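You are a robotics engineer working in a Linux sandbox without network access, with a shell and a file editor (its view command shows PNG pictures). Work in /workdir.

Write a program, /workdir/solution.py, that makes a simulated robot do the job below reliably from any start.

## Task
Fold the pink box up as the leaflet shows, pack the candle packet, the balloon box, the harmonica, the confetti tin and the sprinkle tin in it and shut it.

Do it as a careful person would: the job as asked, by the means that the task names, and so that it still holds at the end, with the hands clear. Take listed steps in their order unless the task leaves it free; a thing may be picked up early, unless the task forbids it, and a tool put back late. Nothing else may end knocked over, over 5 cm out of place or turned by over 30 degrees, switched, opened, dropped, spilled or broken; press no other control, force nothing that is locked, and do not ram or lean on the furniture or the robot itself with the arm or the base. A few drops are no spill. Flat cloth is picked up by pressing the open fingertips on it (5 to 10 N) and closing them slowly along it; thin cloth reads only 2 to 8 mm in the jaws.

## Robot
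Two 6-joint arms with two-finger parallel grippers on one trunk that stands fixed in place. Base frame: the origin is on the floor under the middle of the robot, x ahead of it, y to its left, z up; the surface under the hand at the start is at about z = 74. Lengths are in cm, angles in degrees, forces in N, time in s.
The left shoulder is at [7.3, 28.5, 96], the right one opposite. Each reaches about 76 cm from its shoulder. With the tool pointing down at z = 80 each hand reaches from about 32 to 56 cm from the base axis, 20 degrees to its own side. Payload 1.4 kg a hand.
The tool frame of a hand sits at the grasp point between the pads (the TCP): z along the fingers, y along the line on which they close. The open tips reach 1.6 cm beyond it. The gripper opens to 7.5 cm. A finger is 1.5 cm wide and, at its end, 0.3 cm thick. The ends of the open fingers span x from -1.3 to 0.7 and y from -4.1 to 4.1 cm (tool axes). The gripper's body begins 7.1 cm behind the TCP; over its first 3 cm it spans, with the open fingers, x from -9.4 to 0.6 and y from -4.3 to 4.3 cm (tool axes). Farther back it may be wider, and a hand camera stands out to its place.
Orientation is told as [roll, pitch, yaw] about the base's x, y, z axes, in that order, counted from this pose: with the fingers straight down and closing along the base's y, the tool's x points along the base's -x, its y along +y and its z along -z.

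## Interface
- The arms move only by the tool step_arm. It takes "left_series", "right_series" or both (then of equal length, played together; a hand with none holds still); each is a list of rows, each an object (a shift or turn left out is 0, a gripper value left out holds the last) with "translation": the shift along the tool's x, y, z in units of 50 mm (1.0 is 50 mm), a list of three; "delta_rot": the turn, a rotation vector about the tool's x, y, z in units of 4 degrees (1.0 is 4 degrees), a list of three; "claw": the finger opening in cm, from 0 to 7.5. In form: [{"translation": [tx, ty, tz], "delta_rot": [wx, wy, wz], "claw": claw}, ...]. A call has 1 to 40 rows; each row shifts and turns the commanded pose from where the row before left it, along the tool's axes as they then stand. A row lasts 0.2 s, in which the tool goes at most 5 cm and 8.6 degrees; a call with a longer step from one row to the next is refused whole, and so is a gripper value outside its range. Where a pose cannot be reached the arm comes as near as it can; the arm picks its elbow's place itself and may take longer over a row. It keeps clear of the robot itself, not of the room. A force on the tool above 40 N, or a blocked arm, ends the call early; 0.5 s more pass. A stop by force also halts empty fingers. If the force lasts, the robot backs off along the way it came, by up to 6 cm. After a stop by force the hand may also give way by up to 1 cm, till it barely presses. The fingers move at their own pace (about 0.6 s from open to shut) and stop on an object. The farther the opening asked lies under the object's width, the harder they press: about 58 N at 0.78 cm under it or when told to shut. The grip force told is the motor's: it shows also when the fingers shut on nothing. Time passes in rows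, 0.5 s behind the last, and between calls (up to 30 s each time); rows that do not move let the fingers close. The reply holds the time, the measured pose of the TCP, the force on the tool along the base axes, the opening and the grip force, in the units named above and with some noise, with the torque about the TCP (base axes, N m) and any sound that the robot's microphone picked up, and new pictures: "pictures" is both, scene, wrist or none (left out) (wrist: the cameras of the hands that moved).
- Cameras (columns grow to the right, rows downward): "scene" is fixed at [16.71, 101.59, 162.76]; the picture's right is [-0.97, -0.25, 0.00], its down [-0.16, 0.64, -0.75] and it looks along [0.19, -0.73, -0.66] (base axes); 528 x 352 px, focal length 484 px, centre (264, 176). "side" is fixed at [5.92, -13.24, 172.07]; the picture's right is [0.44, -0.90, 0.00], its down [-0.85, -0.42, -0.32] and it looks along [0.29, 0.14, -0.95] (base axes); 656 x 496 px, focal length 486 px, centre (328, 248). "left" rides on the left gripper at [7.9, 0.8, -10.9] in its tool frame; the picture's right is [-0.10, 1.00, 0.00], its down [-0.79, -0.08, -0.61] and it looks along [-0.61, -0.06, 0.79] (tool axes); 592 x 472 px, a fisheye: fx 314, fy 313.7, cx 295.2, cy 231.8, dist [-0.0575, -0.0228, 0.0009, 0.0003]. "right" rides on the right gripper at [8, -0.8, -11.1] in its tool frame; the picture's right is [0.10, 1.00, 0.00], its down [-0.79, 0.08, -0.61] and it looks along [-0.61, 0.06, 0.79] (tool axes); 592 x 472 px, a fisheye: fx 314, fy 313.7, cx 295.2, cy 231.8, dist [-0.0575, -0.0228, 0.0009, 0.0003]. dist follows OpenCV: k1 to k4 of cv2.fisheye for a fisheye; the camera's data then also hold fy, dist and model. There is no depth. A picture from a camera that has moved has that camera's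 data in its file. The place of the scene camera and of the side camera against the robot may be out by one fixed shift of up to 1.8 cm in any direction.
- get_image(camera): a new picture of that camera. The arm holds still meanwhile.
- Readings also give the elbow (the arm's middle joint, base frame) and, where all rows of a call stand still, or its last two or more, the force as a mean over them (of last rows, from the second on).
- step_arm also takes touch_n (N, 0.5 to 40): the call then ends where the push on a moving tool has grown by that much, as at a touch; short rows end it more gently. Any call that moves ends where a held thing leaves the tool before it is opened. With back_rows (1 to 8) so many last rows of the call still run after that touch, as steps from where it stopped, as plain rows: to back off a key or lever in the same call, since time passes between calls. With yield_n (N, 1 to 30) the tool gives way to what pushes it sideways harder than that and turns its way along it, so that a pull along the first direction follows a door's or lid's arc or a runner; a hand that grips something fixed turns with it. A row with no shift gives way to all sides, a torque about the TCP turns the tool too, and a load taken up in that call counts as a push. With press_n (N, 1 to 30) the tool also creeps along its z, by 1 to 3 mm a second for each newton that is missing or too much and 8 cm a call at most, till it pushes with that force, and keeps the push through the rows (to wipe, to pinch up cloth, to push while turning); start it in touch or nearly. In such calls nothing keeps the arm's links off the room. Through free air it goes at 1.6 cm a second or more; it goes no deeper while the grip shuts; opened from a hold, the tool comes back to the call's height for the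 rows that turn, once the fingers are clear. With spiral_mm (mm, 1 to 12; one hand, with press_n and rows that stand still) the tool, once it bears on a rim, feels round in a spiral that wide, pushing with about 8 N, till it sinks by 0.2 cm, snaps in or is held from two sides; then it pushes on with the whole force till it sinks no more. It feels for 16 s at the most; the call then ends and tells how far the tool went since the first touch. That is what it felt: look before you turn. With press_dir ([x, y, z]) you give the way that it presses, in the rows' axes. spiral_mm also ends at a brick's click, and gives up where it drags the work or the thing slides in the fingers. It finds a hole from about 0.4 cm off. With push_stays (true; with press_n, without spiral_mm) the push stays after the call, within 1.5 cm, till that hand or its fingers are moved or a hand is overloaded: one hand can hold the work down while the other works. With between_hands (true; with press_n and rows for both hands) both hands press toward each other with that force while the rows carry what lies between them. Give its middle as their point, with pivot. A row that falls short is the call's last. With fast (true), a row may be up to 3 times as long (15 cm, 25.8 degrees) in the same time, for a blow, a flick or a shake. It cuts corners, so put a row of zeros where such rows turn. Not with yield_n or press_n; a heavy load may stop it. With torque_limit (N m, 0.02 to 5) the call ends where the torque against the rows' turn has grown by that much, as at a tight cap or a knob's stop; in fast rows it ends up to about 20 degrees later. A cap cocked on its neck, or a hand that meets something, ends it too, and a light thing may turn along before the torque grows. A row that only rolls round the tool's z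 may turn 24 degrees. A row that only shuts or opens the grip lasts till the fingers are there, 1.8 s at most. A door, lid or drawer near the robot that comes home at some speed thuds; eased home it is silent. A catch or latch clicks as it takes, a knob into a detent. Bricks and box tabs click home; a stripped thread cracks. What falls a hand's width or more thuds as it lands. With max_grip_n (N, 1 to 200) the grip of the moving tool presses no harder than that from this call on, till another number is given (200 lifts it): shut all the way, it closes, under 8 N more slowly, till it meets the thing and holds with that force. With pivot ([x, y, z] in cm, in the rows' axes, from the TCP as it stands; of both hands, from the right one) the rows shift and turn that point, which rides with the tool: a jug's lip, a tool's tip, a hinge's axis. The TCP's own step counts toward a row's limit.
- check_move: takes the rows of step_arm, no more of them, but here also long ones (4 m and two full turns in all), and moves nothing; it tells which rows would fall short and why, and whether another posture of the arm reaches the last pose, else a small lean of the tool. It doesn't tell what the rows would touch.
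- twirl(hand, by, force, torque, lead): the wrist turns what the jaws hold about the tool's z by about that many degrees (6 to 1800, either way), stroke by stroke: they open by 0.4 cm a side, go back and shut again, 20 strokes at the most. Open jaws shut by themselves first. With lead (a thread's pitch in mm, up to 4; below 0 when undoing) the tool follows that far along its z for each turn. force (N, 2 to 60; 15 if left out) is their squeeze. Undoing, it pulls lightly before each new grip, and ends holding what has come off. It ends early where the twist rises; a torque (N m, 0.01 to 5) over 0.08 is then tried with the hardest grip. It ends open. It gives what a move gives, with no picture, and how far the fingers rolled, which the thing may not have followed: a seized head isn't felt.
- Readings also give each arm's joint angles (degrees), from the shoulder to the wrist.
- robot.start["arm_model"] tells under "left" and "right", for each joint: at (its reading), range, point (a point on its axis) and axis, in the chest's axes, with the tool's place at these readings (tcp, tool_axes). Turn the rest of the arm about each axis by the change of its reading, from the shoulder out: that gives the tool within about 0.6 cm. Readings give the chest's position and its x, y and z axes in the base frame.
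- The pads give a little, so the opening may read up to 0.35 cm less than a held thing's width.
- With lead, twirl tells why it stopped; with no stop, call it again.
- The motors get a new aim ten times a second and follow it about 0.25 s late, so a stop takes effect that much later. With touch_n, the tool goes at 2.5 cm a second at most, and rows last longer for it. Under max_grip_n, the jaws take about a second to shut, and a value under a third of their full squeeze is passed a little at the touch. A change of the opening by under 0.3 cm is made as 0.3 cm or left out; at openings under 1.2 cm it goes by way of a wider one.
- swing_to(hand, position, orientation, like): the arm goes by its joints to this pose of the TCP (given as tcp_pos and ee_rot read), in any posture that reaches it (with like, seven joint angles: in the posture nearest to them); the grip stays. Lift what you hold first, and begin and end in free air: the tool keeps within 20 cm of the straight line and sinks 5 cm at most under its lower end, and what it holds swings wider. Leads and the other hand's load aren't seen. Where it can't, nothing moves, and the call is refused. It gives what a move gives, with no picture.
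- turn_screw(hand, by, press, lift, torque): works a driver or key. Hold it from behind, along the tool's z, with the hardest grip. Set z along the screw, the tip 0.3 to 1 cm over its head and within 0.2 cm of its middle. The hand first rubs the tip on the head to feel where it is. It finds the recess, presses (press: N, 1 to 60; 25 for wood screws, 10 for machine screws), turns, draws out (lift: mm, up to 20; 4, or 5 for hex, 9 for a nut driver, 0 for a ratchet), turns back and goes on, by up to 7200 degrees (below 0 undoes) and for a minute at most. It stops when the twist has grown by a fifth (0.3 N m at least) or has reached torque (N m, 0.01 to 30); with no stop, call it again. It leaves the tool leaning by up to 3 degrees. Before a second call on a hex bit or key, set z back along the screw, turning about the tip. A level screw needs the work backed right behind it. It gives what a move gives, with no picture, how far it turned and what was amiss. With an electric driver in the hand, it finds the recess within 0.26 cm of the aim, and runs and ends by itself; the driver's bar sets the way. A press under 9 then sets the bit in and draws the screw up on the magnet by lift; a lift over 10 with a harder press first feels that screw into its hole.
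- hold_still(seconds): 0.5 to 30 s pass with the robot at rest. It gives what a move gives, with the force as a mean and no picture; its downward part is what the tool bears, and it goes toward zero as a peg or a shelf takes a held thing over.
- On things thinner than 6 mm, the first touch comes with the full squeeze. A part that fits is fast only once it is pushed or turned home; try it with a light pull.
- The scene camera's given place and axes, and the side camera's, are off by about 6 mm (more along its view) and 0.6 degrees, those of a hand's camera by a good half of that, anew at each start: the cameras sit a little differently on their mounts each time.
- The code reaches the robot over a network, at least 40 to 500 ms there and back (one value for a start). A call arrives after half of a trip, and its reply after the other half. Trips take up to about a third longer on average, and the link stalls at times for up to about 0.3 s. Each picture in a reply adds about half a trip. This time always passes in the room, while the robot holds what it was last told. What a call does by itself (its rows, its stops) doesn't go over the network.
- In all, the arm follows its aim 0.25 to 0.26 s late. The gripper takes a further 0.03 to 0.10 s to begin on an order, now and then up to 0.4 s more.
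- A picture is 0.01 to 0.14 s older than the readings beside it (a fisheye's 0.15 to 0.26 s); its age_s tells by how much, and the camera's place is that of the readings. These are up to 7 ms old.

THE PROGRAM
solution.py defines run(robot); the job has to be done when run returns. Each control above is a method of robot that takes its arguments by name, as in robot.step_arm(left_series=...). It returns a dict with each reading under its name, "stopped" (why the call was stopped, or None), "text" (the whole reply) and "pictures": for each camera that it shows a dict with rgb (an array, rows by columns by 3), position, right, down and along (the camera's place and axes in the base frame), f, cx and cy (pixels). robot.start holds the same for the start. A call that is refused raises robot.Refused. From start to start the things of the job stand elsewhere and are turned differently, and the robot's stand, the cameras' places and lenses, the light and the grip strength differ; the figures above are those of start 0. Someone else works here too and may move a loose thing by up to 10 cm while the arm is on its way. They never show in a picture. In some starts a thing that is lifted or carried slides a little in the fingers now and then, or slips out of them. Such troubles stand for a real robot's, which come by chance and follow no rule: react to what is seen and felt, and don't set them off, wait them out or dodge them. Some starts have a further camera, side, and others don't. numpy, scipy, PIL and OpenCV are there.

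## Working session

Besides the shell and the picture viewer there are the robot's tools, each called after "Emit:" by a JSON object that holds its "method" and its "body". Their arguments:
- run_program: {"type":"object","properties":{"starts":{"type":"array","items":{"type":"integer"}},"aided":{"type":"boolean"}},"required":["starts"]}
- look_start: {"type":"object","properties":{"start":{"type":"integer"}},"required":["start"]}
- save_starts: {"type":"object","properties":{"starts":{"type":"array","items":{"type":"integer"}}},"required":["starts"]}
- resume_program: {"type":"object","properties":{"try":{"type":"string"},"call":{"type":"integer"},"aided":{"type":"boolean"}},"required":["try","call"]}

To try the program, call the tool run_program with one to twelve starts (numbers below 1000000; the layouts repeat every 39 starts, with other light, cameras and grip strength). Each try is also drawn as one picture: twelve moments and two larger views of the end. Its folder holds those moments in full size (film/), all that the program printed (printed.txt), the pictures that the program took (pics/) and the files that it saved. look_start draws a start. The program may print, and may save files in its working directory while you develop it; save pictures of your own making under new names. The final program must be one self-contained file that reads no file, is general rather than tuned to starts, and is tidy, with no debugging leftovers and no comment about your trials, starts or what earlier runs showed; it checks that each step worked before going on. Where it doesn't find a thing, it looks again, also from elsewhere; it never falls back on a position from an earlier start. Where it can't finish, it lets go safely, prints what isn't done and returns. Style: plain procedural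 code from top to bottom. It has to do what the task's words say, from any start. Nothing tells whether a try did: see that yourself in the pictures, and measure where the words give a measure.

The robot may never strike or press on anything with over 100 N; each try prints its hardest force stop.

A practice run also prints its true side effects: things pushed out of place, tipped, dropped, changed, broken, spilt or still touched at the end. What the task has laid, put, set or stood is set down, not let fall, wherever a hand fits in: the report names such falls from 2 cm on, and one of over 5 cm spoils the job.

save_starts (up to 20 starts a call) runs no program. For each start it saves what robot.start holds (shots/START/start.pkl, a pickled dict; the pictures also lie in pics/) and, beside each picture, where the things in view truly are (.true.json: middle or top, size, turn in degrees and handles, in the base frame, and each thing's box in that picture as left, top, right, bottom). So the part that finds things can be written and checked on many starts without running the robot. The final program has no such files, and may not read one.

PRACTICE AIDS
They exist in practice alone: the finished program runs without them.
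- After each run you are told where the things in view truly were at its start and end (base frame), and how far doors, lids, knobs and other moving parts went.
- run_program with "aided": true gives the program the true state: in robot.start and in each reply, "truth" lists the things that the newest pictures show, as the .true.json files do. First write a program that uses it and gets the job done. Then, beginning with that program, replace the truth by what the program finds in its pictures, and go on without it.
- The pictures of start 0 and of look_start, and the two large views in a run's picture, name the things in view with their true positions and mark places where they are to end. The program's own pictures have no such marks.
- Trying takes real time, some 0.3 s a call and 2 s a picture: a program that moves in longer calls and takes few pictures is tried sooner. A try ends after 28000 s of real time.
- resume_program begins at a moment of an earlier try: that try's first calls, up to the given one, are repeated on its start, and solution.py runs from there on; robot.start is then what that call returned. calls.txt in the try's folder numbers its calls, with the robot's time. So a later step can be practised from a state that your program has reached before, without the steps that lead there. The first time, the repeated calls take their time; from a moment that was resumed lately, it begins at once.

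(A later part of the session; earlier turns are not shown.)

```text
locking the front wall: stopped in row 4 (right hand): the force on the tool passed its limit at 40 N (the readings are from after the stop); the commanded pose is now the measured one

start 106: the program ran to its end; ended at 1461 s after 527 calls; force stops 0; side effects: none; picture: runs/132_start106/film.png
truly, at the start (base frame, cm): pink box middle [36.2, 16.2, 74.1], turned -14.0 degrees; candle packet middle [39.9, -16.9, 74.8], turned 138.0 degrees; pink box inside top [36.2, 16.3, 74.3], turned -14.0 degrees; balloon box middle [46.9, -7.3, 74.9], turned -10.0 degrees; harmonica middle [24.4, -20.4, 74.8], turned 151.0 degrees; confetti tin middle [22.6, -3.0, 74.8], turned 135.0 degrees; sprinkle tin middle [30.4, -5.3, 74.9], turned 6.0 degrees; pink box front wall middle [34.2, 7.8, 74.1], turned to -0.0 degrees (shut 90.0, open 0.0); pink box wall top middle [33.6, 5.6, 74.1], turned to -0.0 degrees (shut 90.0, open 0.0); pink box left front ear middle [22.9, 10.4, 74.1], turned to 0.0 degrees (shut 90.0, open 0.0); pink box inner wall middle [33.1, 3.4, 74.1], turned to 0.0 degrees (shut 90.0, open 0.0); pink box left side middle [24.9, 18.9, 74.1], turned to 0.0 degrees (shut 90.0, open 0.0); pink box back wall middle [38.2, 24.6, 74.1], turned to -0.0 degrees (shut 90.0, open 0.0); pink box left back ear middle [26.9, 27.2, 74.1], turned to 0.0 degrees (shut 90.0, open 0.0); pink box right front ear middle [45.4, 5.0, 74.1], turned to 0.0 degrees (shut 90.0, open 0.0); pink box right side middle [47.5, 13.4, 74.1], turned to 0.0 degrees (shut 90.0, open 0.0)
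truly, at the end (base frame, cm): pink box middle [41.4, 2.9, 74.1], turned 10.0 degrees; candle packet middle [45.5, 1.7, 75.1], turned 100.0 degrees; pink box inside top [41.4, 3.0, 74.3], turned 10.0 degrees; balloon box middle [35.9, 3.8, 75.2], turned -79.0 degrees; harmonica middle [37.4, -0.4, 75.1], turned -171.0 degrees; confetti tin middle [45.4, 6.9, 75.1], turned -143.0 degrees; sprinkle tin middle [40.7, 6.2, 75.2], turned -38.0 degrees; pink box back wall middle [40.2, 9.5, 76.1], turned to 87.0 degrees (shut 90.0, open 0.0); pink box left back ear middle [33.0, 7.8, 76.1], turned to 89.5 degrees (shut 90.0, open 0.0); pink box right back ear middle [47.6, 10.4, 76.1], turned to 89.3 degrees (shut 90.0, open 0.0); pink box left front ear middle [35.3, -4.6, 76.1], turned to 89.5 degrees (shut 90.0, open 0.0); pink box lid middle [41.3, 3.6, 77.7], turned to 95.8 degrees (shut 90.0, open 0.0); pink box wall top middle [42.5, -3.4, 78.0], turned to 90.9 degrees (shut 90.0, open 0.0); pink box left lid wing middle [32.2, 1.8, 76.3], turned to 89.2 degrees (shut 90.0, open 0.0); pink box front wall middle [42.5, -3.7, 76.1], turned to 89.2 degrees (shut 90.0, open 0.0); pink box left side middle [31.9, 1.2, 76.1], turned to 89.7 degrees (shut 90.0, open 0.0)
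truly, parts that move: pink box front wall turns from 90 (shut) to 0 (open) degrees: -0 at the start, -0 to 91.9 on the way, 89.2 at the end; pink box wall top turns from 90 (shut) to 0 (open) degrees: -0 at the start, -0 to 97.5 on the way, 90.9 at the end; pink box left front ear turns from 90 (shut) to 0 (open) degrees: 0 at the start, 0 to 116.5 on the way, 89.5 at the end; pink box inner wall turns from 90 (shut) to 0 (open) degrees: 0 at the start, -4 to 108.4 on the way, 88 at the end; pink box left side turns from 90 (shut) to 0 (open) degrees: 0 at the start, 0 to 91.3 on the way, 89.7 at the end; pink box back wall turns from 90 (shut) to 0 (open) degrees: -0 at the start, -0.2 to 90.7 on the way, 87 at the end; pink box left back ear turns from 90 (shut) to 0 (open) degrees: 0 at the start, 0 to 172 on the way, 89.5 at the end; pink box right front ear turns from 90 (shut) to 0 (open) degrees: 0 at the start, 0 to 111.3 on the way, 89.5 at the end

start 41: the program ran to its end; ended at 1431 s after 584 calls; force stops 2, the hardest at 40 N; side effects: none; picture: runs/132_start41/film.png
truly, at the start (base frame, cm): pink box middle [53.9, 19.8, 74.1], turned 22.0 degrees; candle packet middle [61.6, -1.3, 74.8], turned -105.0 degrees; pink box inside top [53.9, 20.0, 74.3], turned 22.0 degrees; balloon box middle [71.4, -15.9, 74.9], turned 56.0 degrees; harmonica middle [52.9, -17.8, 74.8], turned -174.0 degrees; confetti tin middle [42.0, -14.9, 74.8], turned 93.0 degrees; sprinkle tin middle [49.6, -7.0, 74.9], turned -89.0 degrees; pink box left back ear middle [40.0, 23.3, 74.1], turned to 0.0 degrees (shut 90.0, open 0.0); pink box left side middle [43.2, 15.4, 74.1], turned to 0.0 degrees (shut 90.0, open 0.0); pink box left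 lid wing middle [37.6, 31.5, 74.1], turned to 0.0 degrees (shut 90.0, open 0.0); pink box left front ear middle [46.6, 7.3, 74.1], turned to 0.0 degrees (shut 90.0, open 0.0); pink box back wall middle [50.7, 27.8, 74.1], turned to -0.0 degrees (shut 90.0, open 0.0); pink box lid middle [47.6, 35.3, 74.1], turned to -0.0 degrees (shut 90.0, open 0.0); pink box front wall middle [57.2, 11.9, 74.1], turned to -0.0 degrees (shut 90.0, open 0.0); pink box wall top middle [58.1, 9.7, 74.1], turned to -0.0 degrees (shut 90.0, open 0.0); pink box lid flap middle [44.7, 42.4, 74.1], turned to 0.0 degrees (shut 90.0, open 0.0)
truly, at the end (base frame, cm): pink box middle [42.8, 2.2, 74.1], turned 10.0 degrees; candle packet middle [47.5, 1.1, 75.1], turned -81.0 degrees; pink box inside top [42.8, 2.3, 74.3], turned 10.0 degrees; balloon box middle [37.6, 3.1, 75.2], turned 99.0 degrees; harmonica middle [39.4, -1.0, 75.1], turned -171.0 degrees; confetti tin middle [47.0, 6.3, 75.1], turned 178.0 degrees; sprinkle tin middle [42.5, 5.6, 75.2], turned -85.0 degrees; pink box back wall middle [41.7, 8.8, 76.1], turned to 87.0 degrees (shut 90.0, open 0.0); pink box left back ear middle [34.4, 7.2, 76.1], turned to 89.3 degrees (shut 90.0, open 0.0); pink box right back ear middle [49.1, 9.7, 76.1], turned to 89.3 degrees (shut 90.0, open 0.0); pink box left front ear middle [36.8, -5.3, 76.1], turned to 89.5 degrees (shut 90.0, open 0.0); pink box wall top middle [43.9, -4.1, 78.0], turned to 91.2 degrees (shut 90.0, open 0.0); pink box lid middle [42.7, 2.9, 77.7], turned to 96.1 degrees (shut 90.0, open 0.0); pink box front wall middle [44.0, -4.4, 76.1], turned to 89.2 degrees (shut 90.0, open 0.0); pink box inner wall middle [43.8, -3.7, 76.1], turned to 87.8 degrees (shut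 90.0, open 0.0); pink box left lid wing middle [33.6, 1.1, 76.3], turned to 88.3 degrees (shut 90.0, open 0.0)
truly, parts that move: pink box left back ear turns from 90 (shut) to 0 (open) degrees: 0 at the start, 0 to 172 on the way, 89.3 at the end; pink box left side turns from 90 (shut) to 0 (open) degrees: 0 at the start, 0 to 93.4 on the way, 89.7 at the end; pink box left lid wing turns from 90 (shut) to 0 (open) degrees: 0 at the start, 0 to 91.8 on the way, 88.3 at the end; pink box left front ear turns from 90 (shut) to 0 (open) degrees: 0 at the start, 0 to 108.4 on the way, 89.5 at the end; pink box back wall turns from 90 (shut) to 0 (open) degrees: -0 at the start, -0.2 to 90.7 on the way, 87 at the end; pink box lid turns from 90 (shut) to 0 (open) degrees: -0 at the start, -1 to 96.1 on the way, 96.1 at the end; pink box front wall turns from 90 (shut) to 0 (open) degrees: -0 at the start, -0 to 93 on the way, 89.2 at the end; pink box wall top turns from 90 (shut) to 0 (open) degrees: -0 at the start, -0 to 98.3 on the way, 91.2 at the end
folding the hood: stopped in row 9 (left hand): the force on the tool passed its limit at 40 N (the readings are from after the stop); the commanded pose is now the measured one
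folding the wingR: stopped in row 14 (left hand): the force on the tool passed its limit at 40 N (the readings are from after the stop); the commanded pose is now the measured one

start 47: the program ran to its end; ended at 1584 s after 566 calls; force stops 1, the hardest at 40 N; side effects: none; picture: runs/132_start47/film.png
truly, at the start (base frame, cm): pink box middle [50.4, 13.6, 74.1], turned 1.0 degrees; candle packet middle [49.9, -11.0, 74.8], turned -163.0 degrees; pink box inside top [50.4, 13.7, 74.3], turned 1.0 degrees; balloon box middle [40.7, -10.0, 74.9], turned -135.0 degrees; harmonica middle [58.7, -7.3, 74.8], turned 22.0 degrees; confetti tin middle [61.1, -14.7, 74.8], turned -39.0 degrees; sprinkle tin middle [68.5, 3.5, 74.9], turned -104.0 degrees; pink box left side middle [38.8, 13.3, 74.1], turned to 0.0 degrees (shut 90.0, open 0.0); pink box left front ear middle [39.0, 4.6, 74.1], turned to 0.0 degrees (shut 90.0, open 0.0); pink box left back ear middle [38.6, 21.9, 74.1], turned to 0.0 degrees (shut 90.0, open 0.0); pink box inner wall middle [50.7, 0.4, 74.1], turned to 0.0 degrees (shut 90.0, open 0.0); pink box left lid wing middle [39.4, 30.3, 74.1], turned to 0.0 degrees (shut 90.0, open 0.0); pink box front wall middle [50.6, 4.9, 74.1], turned to -0.0 degrees (shut 90.0, open 0.0); pink box wall top middle [50.6, 2.7, 74.1], turned to -0.0 degrees (shut 90.0, open 0.0); pink box back wall middle [50.2, 22.2, 74.1], turned to -0.0 degrees (shut 90.0, open 0.0); pink box lid middle [50.0, 30.3, 74.1], turned to -0.0 degrees (shut 90.0, open 0.0)
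truly, at the end (base frame, cm): pink box middle [42.1, 2.7, 74.1], turned 11.0 degrees; candle packet middle [46.0, 1.4, 75.1], turned -79.0 degrees; pink box inside top [42.1, 2.9, 74.3], turned 11.0 degrees; balloon box middle [36.3, 3.6, 75.2], turned -80.0 degrees; harmonica middle [38.3, -0.6, 75.1], turned 11.0 degrees; confetti tin middle [46.1, 6.5, 75.1], turned 47.0 degrees; sprinkle tin middle [41.4, 6.1, 75.2], turned -118.0 degrees; pink box back wall middle [40.8, 9.4, 76.1], turned to 87.3 degrees (shut 90.0, open 0.0); pink box left back ear middle [33.6, 7.6, 76.1], turned to 89.8 degrees (shut 90.0, open 0.0); pink box right back ear middle [48.2, 10.3, 76.1], turned to 89.3 degrees (shut 90.0, open 0.0); pink box left front ear middle [36.2, -4.9, 76.1], turned to 89.5 degrees (shut 90.0, open 0.0); pink box lid middle [42.0, 3.4, 77.7], turned to 95.8 degrees (shut 90.0, open 0.0); pink box wall top middle [43.3, -3.5, 78.1], turned to 90.6 degrees (shut 90.0, open 0.0); pink box front wall middle [43.3, -3.9, 76.1], turned to 89.2 degrees (shut 90.0, open 0.0); pink box left lid wing middle [32.9, 1.5, 76.3], turned to 89.1 degrees (shut 90.0, open 0.0); pink box inner wall middle [43.2, -3.2, 76.1], turned to 88.4 degrees (shut 90.0, open 0.0)
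truly, parts that move: pink box left side turns from 90 (shut) to 0 (open) degrees: 0 at the start, 0 to 90.8 on the way, 89.7 at the end; pink box left front ear turns from 90 (shut) to 0 (open) degrees: 0 at the start, 0 to 118.1 on the way, 89.5 at the end; pink box left back ear turns from 90 (shut) to 0 (open) degrees: 0 at the start, 0 to 172 on the way, 89.8 at the end; pink box inner wall turns from 90 (shut) to 0 (open) degrees: 0 at the start, -3.3 to 108.6 on the way, 88.4 at the end; pink box left lid wing turns from 90 (shut) to 0 (open) degrees: 0 at the start, 0 to 93 on the way, 89.1 at the end; pink box front wall turns from 90 (shut) to 0 (open) degrees: -0 at the start, -0.4 to 90.8 on the way, 89.2 at the end; pink box wall top turns from 90 (shut) to 0 (open) degrees: -0 at the start, -0 to 97.4 on the way, 90.6 at the end; pink box back wall turns from 90 (shut) to 0 (open) degrees: -0 at the start, -0.3 to 90.7 on the way, 87.3 at the end
folding the sideL: stopped in row 9 (left hand): the force on the tool passed its limit at 40 N (the readings are from after the stop); the commanded pose is now the measured one
packing the harmonica: the harmonica is not between the fingers

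start 54: the program ran to its end; ended at 1453 s after 564 calls; force stops 0; side effects: none; picture: runs/132_start54/film.png
truly, at the start (base frame, cm): pink box middle [41.8, 34.5, 74.1], turned 8.0 degrees; candle packet middle [28.8, -8.0, 74.8], turned -126.0 degrees; pink box inside top [41.8, 34.6, 74.3], turned 8.0 degrees; balloon box middle [49.6, -2.3, 74.9], turned -67.0 degrees; harmonica middle [35.8, 7.2, 74.8], turned 173.0 degrees; confetti tin middle [27.9, 3.1, 74.8], turned -80.0 degrees; sprinkle tin middle [37.7, -0.4, 74.9], turned 73.0 degrees; pink box left front ear middle [31.6, 24.2, 74.1], turned to 0.0 degrees (shut 90.0, open 0.0); pink box left side middle [30.3, 32.8, 74.1], turned to 0.0 degrees (shut 90.0, open 0.0); pink box front wall middle [43.0, 25.9, 74.1], turned to -0.0 degrees (shut 90.0, open 0.0); pink box wall top middle [43.4, 23.7, 74.1], turned to -0.0 degrees (shut 90.0, open 0.0); pink box inner wall middle [43.7, 21.5, 74.1], turned to 0.0 degrees (shut 90.0, open 0.0); pink box left back ear middle [29.1, 41.3, 74.1], turned to 0.0 degrees (shut 90.0, open 0.0); pink box back wall middle [40.6, 43.0, 74.1], turned to -0.0 degrees (shut 90.0, open 0.0); pink box right front ear middle [54.5, 27.5, 74.1], turned to 0.0 degrees (shut 90.0, open 0.0); pink box right side middle [53.3, 36.1, 74.1], turned to 0.0 degrees (shut 90.0, open 0.0)
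truly, at the end (base frame, cm): pink box middle [40.6, 2.4, 74.1], turned 11.0 degrees; candle packet middle [43.4, 0.9, 75.1], turned 101.0 degrees; pink box inside top [40.5, 2.6, 74.3], turned 11.0 degrees; balloon box middle [34.5, 3.1, 75.2], turned -79.0 degrees; harmonica middle [36.9, -1.1, 76.0], turned -166.0 degrees; confetti tin middle [44.3, 6.5, 75.1], turned -74.0 degrees; sprinkle tin middle [39.9, 5.6, 75.2], turned 82.0 degrees; pink box back wall middle [39.3, 9.1, 76.1], turned to 86.8 degrees (shut 90.0, open 0.0); pink box left back ear middle [32.1, 7.3, 76.1], turned to 89.2 degrees (shut 90.0, open 0.0); pink box right back ear middle [46.7, 10.0, 76.1], turned to 89.3 degrees (shut 90.0, open 0.0); pink box left front ear middle [34.6, -5.2, 76.1], turned to 89.5 degrees (shut 90.0, open 0.0); pink box lid middle [40.4, 3.1, 78.0], turned to 94.0 degrees (shut 90.0, open 0.0); pink box wall top middle [41.7, -3.8, 78.0], turned to 90.9 degrees (shut 90.0, open 0.0); pink box front wall middle [41.8, -4.2, 76.1], turned to 89.2 degrees (shut 90.0, open 0.0); pink box inner wall middle [41.7, -3.5, 76.1], turned to 88.1 degrees (shut 90.0, open 0.0); pink box lid flap middle [41.6, -3.0, 76.3], turned to 85.2 degrees (shut 90.0, open 0.0)
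truly, parts that move: pink box left front ear turns from 90 (shut) to 0 (open) degrees: 0 at the start, 0 to 114.9 on the way, 89.5 at the end; pink box left side turns from 90 (shut) to 0 (open) degrees: 0 at the start, 0 to 90.2 on the way, 89.2 at the end; pink box front wall turns from 90 (shut) to 0 (open) degrees: -0 at the start, -0 to 93.5 on the way, 89.2 at the end; pink box wall top turns from 90 (shut) to 0 (open) degrees: -0 at the start, -0 to 98.1 on the way, 90.9 at the end; pink box inner wall turns from 90 (shut) to 0 (open) degrees: 0 at the start, -4.4 to 108.9 on the way, 88.1 at the end; pink box left back ear turns from 90 (shut) to 0 (open) degrees: 0 at the start, 0 to 172 on the way, 89.2 at the end; pink box back wall turns from 90 (shut) to 0 (open) degrees: -0 at the start, -0.1 to 90.7 on the way, 86.8 at the end; pink box right front ear turns from 90 (shut) to 0 (open) degrees: 0 at the start, 0 to 115.3 on the way, 89.5 at the end

start 69: the program ran to its end; ended at 257 s after 109 calls; force stops 0; side effects: none; picture: runs/132_start69/film.png
truly, at the start (base frame, cm): pink box middle [35.7, 21.6, 74.1], turned 19.0 degrees; candle packet middle [39.2, -20.7, 74.8], turned -4.0 degrees; pink box inside top [35.6, 21.8, 74.3], turned 19.0 degrees; balloon box middle [30.2, -2.6, 74.9], turned 147.0 degrees; harmonica middle [21.0, -3.6, 74.8], turned 83.0 degrees; confetti tin middle [42.2, 0.7, 74.8], turned 103.0 degrees; sprinkle tin middle [18.4, 11.1, 74.9], turned -108.0 degrees; pink box back wall middle [32.8, 29.8, 74.1], turned to -0.0 degrees (shut 90.0, open 0.0); pink box left front ear middle [27.7, 9.6, 74.1], turned to 0.0 degrees (shut 90.0, open 0.0); pink box left side middle [24.7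, 17.8, 74.1], turned to 0.0 degrees (shut 90.0, open 0.0); pink box left back ear middle [21.9, 25.9, 74.1], turned to 0.0 degrees (shut 90.0, open 0.0); pink box lid middle [30.2, 37.4, 74.1], turned to -0.0 degrees (shut 90.0, open 0.0); pink box front wall middle [38.6, 13.5, 74.1], turned to -0.0 degrees (shut 90.0, open 0.0); pink box left lid wing middle [20.0, 34.1, 74.1], turned to 0.0 degrees (shut 90.0, open 0.0); pink box inner wall middle [40.0, 9.2, 74.1], turned to 0.0 degrees (shut 90.0, open 0.0); pink box wall top middle [39.3, 11.3, 74.1], turned to -0.0 degrees (shut 90.0, open 0.0)
truly, at the end (base frame, cm): pink box middle [35.7, 21.6, 74.1], turned 19.0 degrees; candle packet middle [39.2, -20.7, 74.8], turned -4.0 degrees; pink box inside top [35.6, 21.8, 74.3], turned 19.0 degrees; balloon box middle [46.3, -28.0, 74.9], turned 96.0 degrees; harmonica middle [32.0, -13.9, 74.8], turned 33.0 degrees; confetti tin middle [44.1, -13.8, 74.8], turned 127.0 degrees; sprinkle tin middle [18.4, 11.1, 74.9], turned -108.0 degrees; pink box lid middle [30.2, 37.4, 74.1], turned to -0.0 degrees (shut 90.0, open 0.0); pink box lid flap middle [27.6, 44.7, 74.1], turned to 0.0 degrees (shut 90.0, open 0.0); pink box back wall middle [32.8, 29.8, 74.1], turned to -0.0 degrees (shut 90.0, open 0.0); pink box right lid wing middle [40.1, 41.2, 74.1], turned to 0.0 degrees (shut 90.0, open 0.0); pink box left lid wing middle [20.0, 34.1, 74.1], turned to 0.0 degrees (shut 90.0, open 0.0); pink box right back ear middle [43.8, 33.5, 74.1], turned to 0.0 degrees (shut 90.0, open 0.0); pink box left back ear middle [21.9, 25.9, 74.1], turned to 0.0 degrees (shut 90.0, open 0.0); pink box right side middle [46.7, 25.5, 74.1], turned to 0.0 degrees (shut 90.0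, open 0.0); pink box left side middle [24.7, 17.8, 74.1], turned to 0.0 degrees (shut 90.0, open 0.0)
truly, parts that move: pink box back wall turns from 90 (shut) to 0 (open) degrees: -0 at the start, -0 to -0 on the way, -0 at the end; pink box left front ear turns from 90 (shut) to 0 (open) degrees: 0 at the start, 0 to 0 on the way, 0 at the end; pink box left side turns from 90 (shut) to 0 (open) degrees: 0 at the start, 0 to 0 on the way, 0 at the end; pink box left back ear turns from 90 (shut) to 0 (open) degrees: 0 at the start, 0 to 0 on the way, 0 at the end; pink box lid turns from 90 (shut) to 0 (open) degrees: -0 at the start, -0 to -0 on the way, -0 at the end; pink box front wall turns from 90 (shut) to 0 (open) degrees: -0 at the start, -0 to -0 on the way, -0 at the end; pink box left lid wing turns from 90 (shut) to 0 (open) degrees: 0 at the start, 0 to 0 on the way, 0 at the end; pink box inner wall turns from 90 (shut) to 0 (open) degrees: 0 at the start, 0 to 0 on the way, 0 at the end
clearing the table: there is no way to take the sprinkle tin
clearing the table: there is no way to take the sprinkle tin
clearing the table: there is no way to take the sprinkle tin
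clearing the table: there is no way to take the sprinkle tin
clearing the table: there is no way to take the sprinkle tin
clearing the table: there is no way to take the sprinkle tin
Not done: clearing the table

start 71: the program ran to its end; ended at 1226 s after 482 calls; force stops 0; side effects: none; picture: runs/132_start71/film.png
truly, at the start (base frame, cm): pink box middle [44.0, 9.8, 74.1], turned 15.0 degrees; candle packet middle [54.3, -30.5, 74.8], turned 23.0 degrees; pink box inside top [44.0, 9.9, 74.3], turned 15.0 degrees; balloon box middle [54.0, -11.6, 74.9], turned -99.0 degrees; harmonica middle [36.4, -12.3, 74.8], turned 165.0 degrees; confetti tin middle [40.0, -21.0, 74.8], turned 108.0 degrees; sprinkle tin middle [51.5, -20.6, 74.9], turned 158.0 degrees; pink box left side middle [32.8, 6.7, 74.1], turned to 0.0 degrees (shut 90.0, open 0.0); pink box left back ear middle [30.6, 14.9, 74.1], turned to 0.0 degrees (shut 90.0, open 0.0); pink box left front ear middle [35.1, -1.7, 74.1], turned to 0.0 degrees (shut 90.0, open 0.0); pink box left lid wing middle [29.3, 23.3, 74.1], turned to 0.0 degrees (shut 90.0, open 0.0); pink box back wall middle [41.7, 18.1, 74.1], turned to -0.0 degrees (shut 90.0, open 0.0); pink box front wall middle [46.3, 1.4, 74.1], turned to -0.0 degrees (shut 90.0, open 0.0); pink box wall top middle [46.9, -0.8, 74.1], turned to -0.0 degrees (shut 90.0, open 0.0); pink box inner wall middle [47.5, -2.9, 74.1], turned to 0.0 degrees (shut 90.0, open 0.0); pink box lid middle [39.6, 25.9, 74.1], turned to -0.0 degrees (shut 90.0, open 0.0)
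truly, at the end (base frame, cm): pink box middle [40.8, 2.6, 74.1], turned 10.0 degrees; candle packet middle [44.9, 1.6, 75.1], turned 100.0 degrees; pink box inside top [40.8, 2.7, 74.3], turned 10.0 degrees; balloon box middle [34.9, 3.5, 75.2], turned -80.0 degrees; harmonica middle [36.8, -0.6, 75.1], turned -170.0 degrees; confetti tin middle [44.8, 6.5, 75.1], turned -168.0 degrees; sprinkle tin middle [40.0, 6.1, 75.2], turned 168.0 degrees; pink box back wall middle [39.7, 9.2, 76.1], turned to 87.0 degrees (shut 90.0, open 0.0); pink box left back ear middle [32.4, 7.5, 76.1], turned to 89.4 degrees (shut 90.0, open 0.0); pink box left front ear middle [34.8, -4.9, 76.1], turned to 89.5 degrees (shut 90.0, open 0.0); pink box wall top middle [41.9, -3.7, 78.1], turned to 90.0 degrees (shut 90.0, open 0.0); pink box lid middle [40.7, 3.3, 77.7], turned to 96.1 degrees (shut 90.0, open 0.0); pink box front wall middle [42.0, -4.0, 76.1], turned to 89.2 degrees (shut 90.0, open 0.0); pink box inner wall middle [41.8, -3.3, 76.1], turned to 89.0 degrees (shut 90.0, open 0.0); pink box left lid wing middle [31.6, 1.5, 76.3], turned to 88.3 degrees (shut 90.0, open 0.0); pink box lid flap middle [41.8, -2.9, 75.9], turned to 83.3 degrees (shut 90.0, open 0.0)
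truly, parts that move: pink box left side turns from 90 (shut) to 0 (open) degrees: 0 at the start, 0 to 89.7 on the way, 89.7 at the end; pink box left back ear turns from 90 (shut) to 0 (open) degrees: 0 at the start, 0 to 172 on the way, 89.4 at the end; pink box left front ear turns from 90 (shut) to 0 (open) degrees: 0 at the start, 0 to 118 on the way, 89.5 at the end; pink box left lid wing turns from 90 (shut) to 0 (open) degrees: 0 at the start, 0 to 91.9 on the way, 88.3 at the end; pink box back wall turns from 90 (shut) to 0 (open) degrees: -0 at the start, -0.1 to 90.7 on the way, 87 at the end; pink box front wall turns from 90 (shut) to 0 (open) degrees: -0 at the start, -1 to 91.4 on the way, 89.2 at the end; pink box wall top turns from 90 (shut) to 0 (open) degrees: -0 at the start, -0 to 90.5 on the way, 90 at the end; pink box inner wall turns from 90 (shut) to 0 (open) degrees: 0 at the start, -2.9 to 109.6 on the way, 89 at the end

start 78: the program ran to its end; ended at 1107 s after 430 calls; force stops 0; side effects: none; picture: runs/132_start78/film.png
truly, at the start (base frame, cm): pink box middle [39.1, 12.3, 74.1], turned -16.0 degrees; candle packet middle [27.5, -11.7, 74.8], turned 117.0 degrees; pink box inside top [39.1, 12.4, 74.3], turned -16.0 degrees; balloon box middle [37.3, -28.3, 74.9], turned -47.0 degrees; harmonica middle [35.4, -16.1, 74.8], turned -105.0 degrees; confetti tin middle [50.6, -19.9, 74.8], turned 65.0 degrees; sprinkle tin middle [29.3, -25.9, 74.9], turned -146.0 degrees; pink box left front ear middle [25.5, 7.0, 74.1], turned to 0.0 degrees (shut 90.0, open 0.0); pink box inner wall middle [35.5, -0.4, 74.1], turned to 0.0 degrees (shut 90.0, open 0.0); pink box wall top middle [36.1,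 1.8, 74.1], turned to -0.0 degrees (shut 90.0, open 0.0); pink box front wall middle [36.7, 4.0, 74.1], turned to -0.0 degrees (shut 90.0, open 0.0); pink box left side middle [27.9, 15.4, 74.1], turned to 0.0 degrees (shut 90.0, open 0.0); pink box right front ear middle [47.9, 0.7, 74.1], turned to 0.0 degrees (shut 90.0, open 0.0); pink box left back ear middle [30.2, 23.6, 74.1], turned to 0.0 degrees (shut 90.0, open 0.0); pink box back wall middle [41.4, 20.6, 74.1], turned to -0.0 degrees (shut 90.0, open 0.0); pink box right side middle [50.2, 9.2, 74.1], turned to 0.0 degrees (shut 90.0, open 0.0)
truly, at the end (base frame, cm): pink box middle [40.2, 2.6, 74.1], turned 10.0 degrees; candle packet middle [26.5, -13.5, 74.8], turned 129.0 degrees; pink box inside top [40.2, 2.8, 74.3], turned 10.0 degrees; balloon box middle [37.3, -28.3, 74.9], turned -47.0 degrees; harmonica middle [35.4, -16.1, 74.8], turned -105.0 degrees; confetti tin middle [50.6, -19.9, 74.8], turned 65.0 degrees; sprinkle tin middle [29.3, -25.9, 74.9], turned -146.0 degrees; pink box lid flap middle [37.2, 20.0, 87.2], turned to 57.1 degrees (shut 90.0, open 0.0); pink box lid middle [37.9, 16.2, 81.2], turned to 6.3 degrees (shut 90.0, open 0.0); pink box left lid wing middle [28.9, 13.8, 82.4], turned to 89.1 degrees (shut 90.0, open 0.0); pink box right lid wing middle [47.1, 16.9, 82.4], turned to 91.0 degrees (shut 90.0, open 0.0); pink box back wall middle [38.8, 10.6, 75.4], turned to 40.7 degrees (shut 90.0, open 0.0); pink box left back ear middle [31.8, 7.5, 76.1], turned to 91.4 degrees (shut 90.0, open 0.0); pink box right back ear middle [46.5, 10.1, 76.1], turned to 91.5 degrees (shut 90.0, open 0.0); pink box left front ear middle [34.2, -4.9, 76.1], turned to 89.5 degrees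 (shut 90.0, open 0.0); pink box wall top middle [41.3, -3.6, 78.1], turned to 89.8 degrees (shut 90.0, open 0.0)
truly, parts that move: pink box left front ear turns from 90 (shut) to 0 (open) degrees: 0 at the start, 0 to 117.3 on the way, 89.5 at the end; pink box inner wall turns from 90 (shut) to 0 (open) degrees: 0 at the start, -1.8 to 111.5 on the way, 89.2 at the end; pink box wall top turns from 90 (shut) to 0 (open) degrees: -0 at the start, -0 to 89.9 on the way, 89.8 at the end; pink box front wall turns from 90 (shut) to 0 (open) degrees: -0 at the start, -0 to 91.3 on the way, 89.2 at the end; pink box left side turns from 90 (shut) to 0 (open) degrees: 0 at the start, 0 to 90 on the way, 89.6 at the end; pink box right front ear turns from 90 (shut) to 0 (open) degrees: 0 at the start, 0 to 114.6 on the way, 89.5 at the end; pink box left back ear turns from 90 (shut) to 0 (open) degrees: 0 at the start, 0 to 172 on the way, 91.4 at the end; pink box back wall turns from 90 (shut) to 0 (open) degrees: -0 at the start, -0.1 to 41.5 on the way, 40.7 at the end
Not done: packing the candle packet

start 79: the program ran to its end; ended at 1432 s after 574 calls; force stops 1, the hardest at 40 N; side effects: none; picture: runs/132_start79/film.png
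truly, at the start (base frame, cm): pink box middle [54.2, 20.1, 74.1], turned 21.0 degrees; candle packet middle [36.5, 9.7, 74.8], turned 161.0 degrees; pink box inside top [54.2, 20.3, 74.3], turned 21.0 degrees; balloon box middle [47.4, -10.9, 74.9], turned 4.0 degrees; harmonica middle [48.6, -23.4, 74.8], turned 78.0 degrees; confetti tin middle [34.4, -20.0, 74.8], turned -144.0 degrees; sprinkle tin middle [44.6, -0.2, 74.9], turned 165.0 degrees; pink box left side middle [43.4, 16.0, 74.1], turned to 0.0 degrees (shut 90.0, open 0.0); pink box left back ear middle [40.4, 24.0, 74.1], turned to 0.0 degrees (shut 90.0, open 0.0); pink box left front ear middle [46.5, 7.8, 74.1], turned to 0.0 degrees (shut 90.0, open 0.0); pink box left lid wing middle [38.3, 32.2, 74.1], turned to 0.0 degrees (shut 90.0, open 0.0); pink box back wall middle [51.2, 28.2, 74.1], turned to -0.0 degrees (shut 90.0, open 0.0); pink box front wall middle [57.3, 12.0, 74.1], turned to -0.0 degrees (shut 90.0, open 0.0); pink box wall top middle [58.1, 9.9, 74.1], turned to -0.0 degrees (shut 90.0, open 0.0); pink box inner wall middle [58.9, 7.8, 74.1], turned to 0.0 degrees (shut 90.0, open 0.0); pink box lid middle [48.3, 35.7, 74.1], turned to -0.0 degrees (shut 90.0, open 0.0)
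truly, at the end (base frame, cm): pink box middle [40.2, 2.4, 74.1], turned 9.0 degrees; candle packet middle [44.2, 1.2, 75.1], turned 101.0 degrees; pink box inside top [40.2, 2.5, 74.3], turned 9.0 degrees; balloon box middle [34.0, 3.1, 75.2], turned 99.0 degrees; harmonica middle [36.2, -1.1, 75.1], turned 9.0 degrees; confetti tin middle [44.1, 6.6, 75.1], turned -60.0 degrees; sprinkle tin middle [39.7, 5.7, 75.2], turned 161.0 degrees; pink box back wall middle [39.1, 9.0, 76.1], turned to 87.0 degrees (shut 90.0, open 0.0); pink box left back ear middle [31.9, 7.4, 76.1], turned to 89.4 degrees (shut 90.0, open 0.0); pink box right back ear middle [46.5, 9.8, 76.1], turned to 89.3 degrees (shut 90.0, open 0.0); pink box left front ear middle [34.1, -5.1, 76.1], turned to 89.5 degrees (shut 90.0, open 0.0); pink box wall top middle [41.2, -3.9, 78.0], turned to 91.3 degrees (shut 90.0, open 0.0); pink box lid middle [40.1, 3.1, 77.7], turned to 96.1 degrees (shut 90.0, open 0.0); pink box front wall middle [41.3, -4.2, 76.1], turned to 89.2 degrees (shut 90.0, open 0.0); pink box inner wall middle [41.2, -3.5, 76.1], turned to 87.7 degrees (shut 90.0, open 0.0); pink box left lid wing middle [31.0, 1.4, 76.3], turned to 87.9 degrees (shut 90.0, open 0.0)
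truly, parts that move: pink box left side turns from 90 (shut) to 0 (open) degrees: 0 at the start, 0 to 89.7 on the way, 89.7 at the end; pink box left back ear turns from 90 (shut) to 0 (open) degrees: 0 at the start, 0 to 172 on the way, 89.4 at the end; pink box left front ear turns from 90 (shut) to 0 (open) degrees: 0 at the start, 0 to 117.2 on the way, 89.5 at the end; pink box left lid wing turns from 90 (shut) to 0 (open) degrees: 0 at the start, 0 to 90.5 on the way, 87.9 at the end; pink box back wall turns from 90 (shut) to 0 (open) degrees: -0 at the start, -0.1 to 90.7 on the way, 87 at the end; pink box front wall turns from 90 (shut) to 0 (open) degrees: -0 at the start, -0 to 91.2 on the way, 89.2 at the end; pink box wall top turns from 90 (shut) to 0 (open) degrees: -0 at the start, -0 to 95.5 on the way, 91.3 at the end; pink box inner wall turns from 90 (shut) to 0 (open) degrees: 0 at the start, -3.7 to 108.8 on the way, 87.7 at the end
moving the box: the side is not between the fingers
moving the box: the side is not between the fingers
folding the sideR: stopped in row 12 (left hand): the force on the tool passed its limit at 40 N (the readings are from after the stop); the commanded pose is now the measured one

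start 128: the program ran to its end; ended at 1669 s after 688 calls; force stops 2, the hardest at 40 N; side effects: none; picture: runs/132_start128/film.png
truly, at the start (base frame, cm): pink box middle [52.3, 17.3, 74.1], turned 11.0 degrees; candle packet middle [57.0, -16.2, 74.8], turned -124.0 degrees; pink box inside top [52.3, 17.5, 74.3], turned 11.0 degrees; balloon box middle [71.6, -2.9, 74.9], turned 73.0 degrees; harmonica middle [47.1, -5.0, 74.8], turned 138.0 degrees; confetti tin middle [60.4, -6.8, 74.8], turned 73.0 degrees; sprinkle tin middle [37.3, -6.2, 74.9], turned 1.0 degrees; pink box left side middle [40.9, 15.1, 74.1], turned to 0.0 degrees (shut 90.0, open 0.0); pink box left front ear middle [42.6, 6.5, 74.1], turned to 0.0 degrees (shut 90.0, open 0.0); pink box left back ear middle [39.3, 23.5, 74.1], turned to 0.0 degrees (shut 90.0, open 0.0); pink box left lid wing middle [38.7, 32.0, 74.1], turned to 0.0 degrees (shut 90.0, open 0.0); pink box front wall middle [53.9, 8.8, 74.1], turned to -0.0 degrees (shut 90.0, open 0.0); pink box wall top middle [54.4, 6.6, 74.1], turned to -0.0 degrees (shut 90.0, open 0.0); pink box back wall middle [50.7, 25.8, 74.1], turned to -0.0 degrees (shut 90.0, open 0.0); pink box inner wall middle [54.8, 4.4, 74.1], turned to 0.0 degrees (shut 90.0, open 0.0); pink box lid middle [49.2, 33.7, 74.1], turned to -0.0 degrees (shut 90.0, open 0.0)
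truly, at the end (base frame, cm): pink box middle [40.4, 2.7, 74.1], turned 10.0 degrees; candle packet middle [44.6, 1.4, 75.1], turned -79.0 degrees; pink box inside top [40.3, 2.9, 74.3], turned 10.0 degrees; balloon box middle [34.9, 3.4, 75.2], turned 101.0 degrees; harmonica middle [36.5, -0.8, 75.1], turned -170.0 degrees; confetti tin middle [44.5, 6.8, 75.1], turned 164.0 degrees; sprinkle tin middle [39.8, 6.0, 75.2], turned 1.0 degrees; pink box back wall middle [39.1, 9.4, 76.1], turned to 86.9 degrees (shut 90.0, open 0.0); pink box left back ear middle [31.9, 7.6, 76.1], turned to 89.3 degrees (shut 90.0, open 0.0); pink box right back ear middle [46.5, 10.3, 76.1], turned to 89.3 degrees (shut 90.0, open 0.0); pink box left front ear middle [34.4, -4.8, 76.1], turned to 89.5 degrees (shut 90.0, open 0.0); pink box lid middle [40.2, 3.4, 77.8], turned to 95.5 degrees (shut 90.0, open 0.0); pink box wall top middle [41.5, -3.5, 78.1], turned to 90.7 degrees (shut 90.0, open 0.0); pink box left lid wing middle [31.2, 1.6, 76.3], turned to 87.9 degrees (shut 90.0, open 0.0); pink box front wall middle [41.6, -3.9, 76.1], turned to 89.2 degrees (shut 90.0, open 0.0); pink box left side middle [30.9, 1.0, 76.1], turned to 89.7 degrees (shut 90.0, open 0.0)
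truly, parts that move: pink box left side turns from 90 (shut) to 0 (open) degrees: 0 at the start, 0 to 92 on the way, 89.7 at the end; pink box left front ear turns from 90 (shut) to 0 (open) degrees: 0 at the start, 0 to 117.5 on the way, 89.5 at the end; pink box left back ear turns from 90 (shut) to 0 (open) degrees: 0 at the start, 0 to 172 on the way, 89.3 at the end; pink box left lid wing turns from 90 (shut) to 0 (open) degrees: 0 at the start, 0 to 91.4 on the way, 87.9 at the end; pink box front wall turns from 90 (shut) to 0 (open) degrees: -0 at the start, -0.9 to 92.4 on the way, 89.2 at the end; pink box wall top turns from 90 (shut) to 0 (open) degrees: -0 at the start, -0 to 97.5 on the way, 90.7 at the end; pink box back wall turns from 90 (shut) to 0 (open) degrees: -0 at the start, -0.1 to 90.7 on the way, 86.9 at the end; pink box inner wall turns from 90 (shut) to 0 (open) degrees: 0 at the start, -3.8 to 108.5 on the way, 88.3 at the end
folding the sideR: stopped in row 14 (left hand): the force on the tool passed its limit at 40 N (the readings are from after the stop); the commanded pose is now the measured one
folding the wingL: stopped in row 3 (left hand): the force on the tool passed its limit at 40 N (the readings are from after the stop); the commanded pose is now the measured one
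```

```bash
cd /workdir && cp -r src tmp/src_run132
ls runs/132_start222/pics | grep -v json | awk -F_ '$1>255' | tr '\n' ' '; ls runs/132_start54/pics | grep -v json | tail -28 | tr '\n' ' '
```

```text
257_left.png 260_right.png 269_right.png 279_left.png 285_left.png 292_left.png 332_left.png 334_left.png 337_right.png 347_left.png 354_left.png 361_left.png 363_left.png 370_left.png 377_left.png 379_left.png 386_left.png 394_left.png 429_left.png 431_left.png 434_left.png 436_left.png 439_right.png 449_left.png 453_left.png 460_left.png 462_left.png 469_left.png 475_left.png 477_left.png 481_left.png 485_left.png 522_left.png 530_left.png 532_left.png 535_right.png 544_left.png 548_left.png 555_left.png 557_left.png 562_left.png 566_left.png 568_left.png 574_left.png 581_left.png 461_left.png 468_left.png 470_left.png 474_left.png 476_left.png 483_left.png 485_left.png 488_left.png 492_left.png 496_left.png 500_right.png 502_right.png 513_right.png 515_right.png 525_right.png 527_right.png 537_right.png 539_right.png 550_right.png 552_right.png 564_right.png 567_right.png 570_right.png 571_right.png 573_right.png 580_left.png 586_right.png 620_right.png 
```

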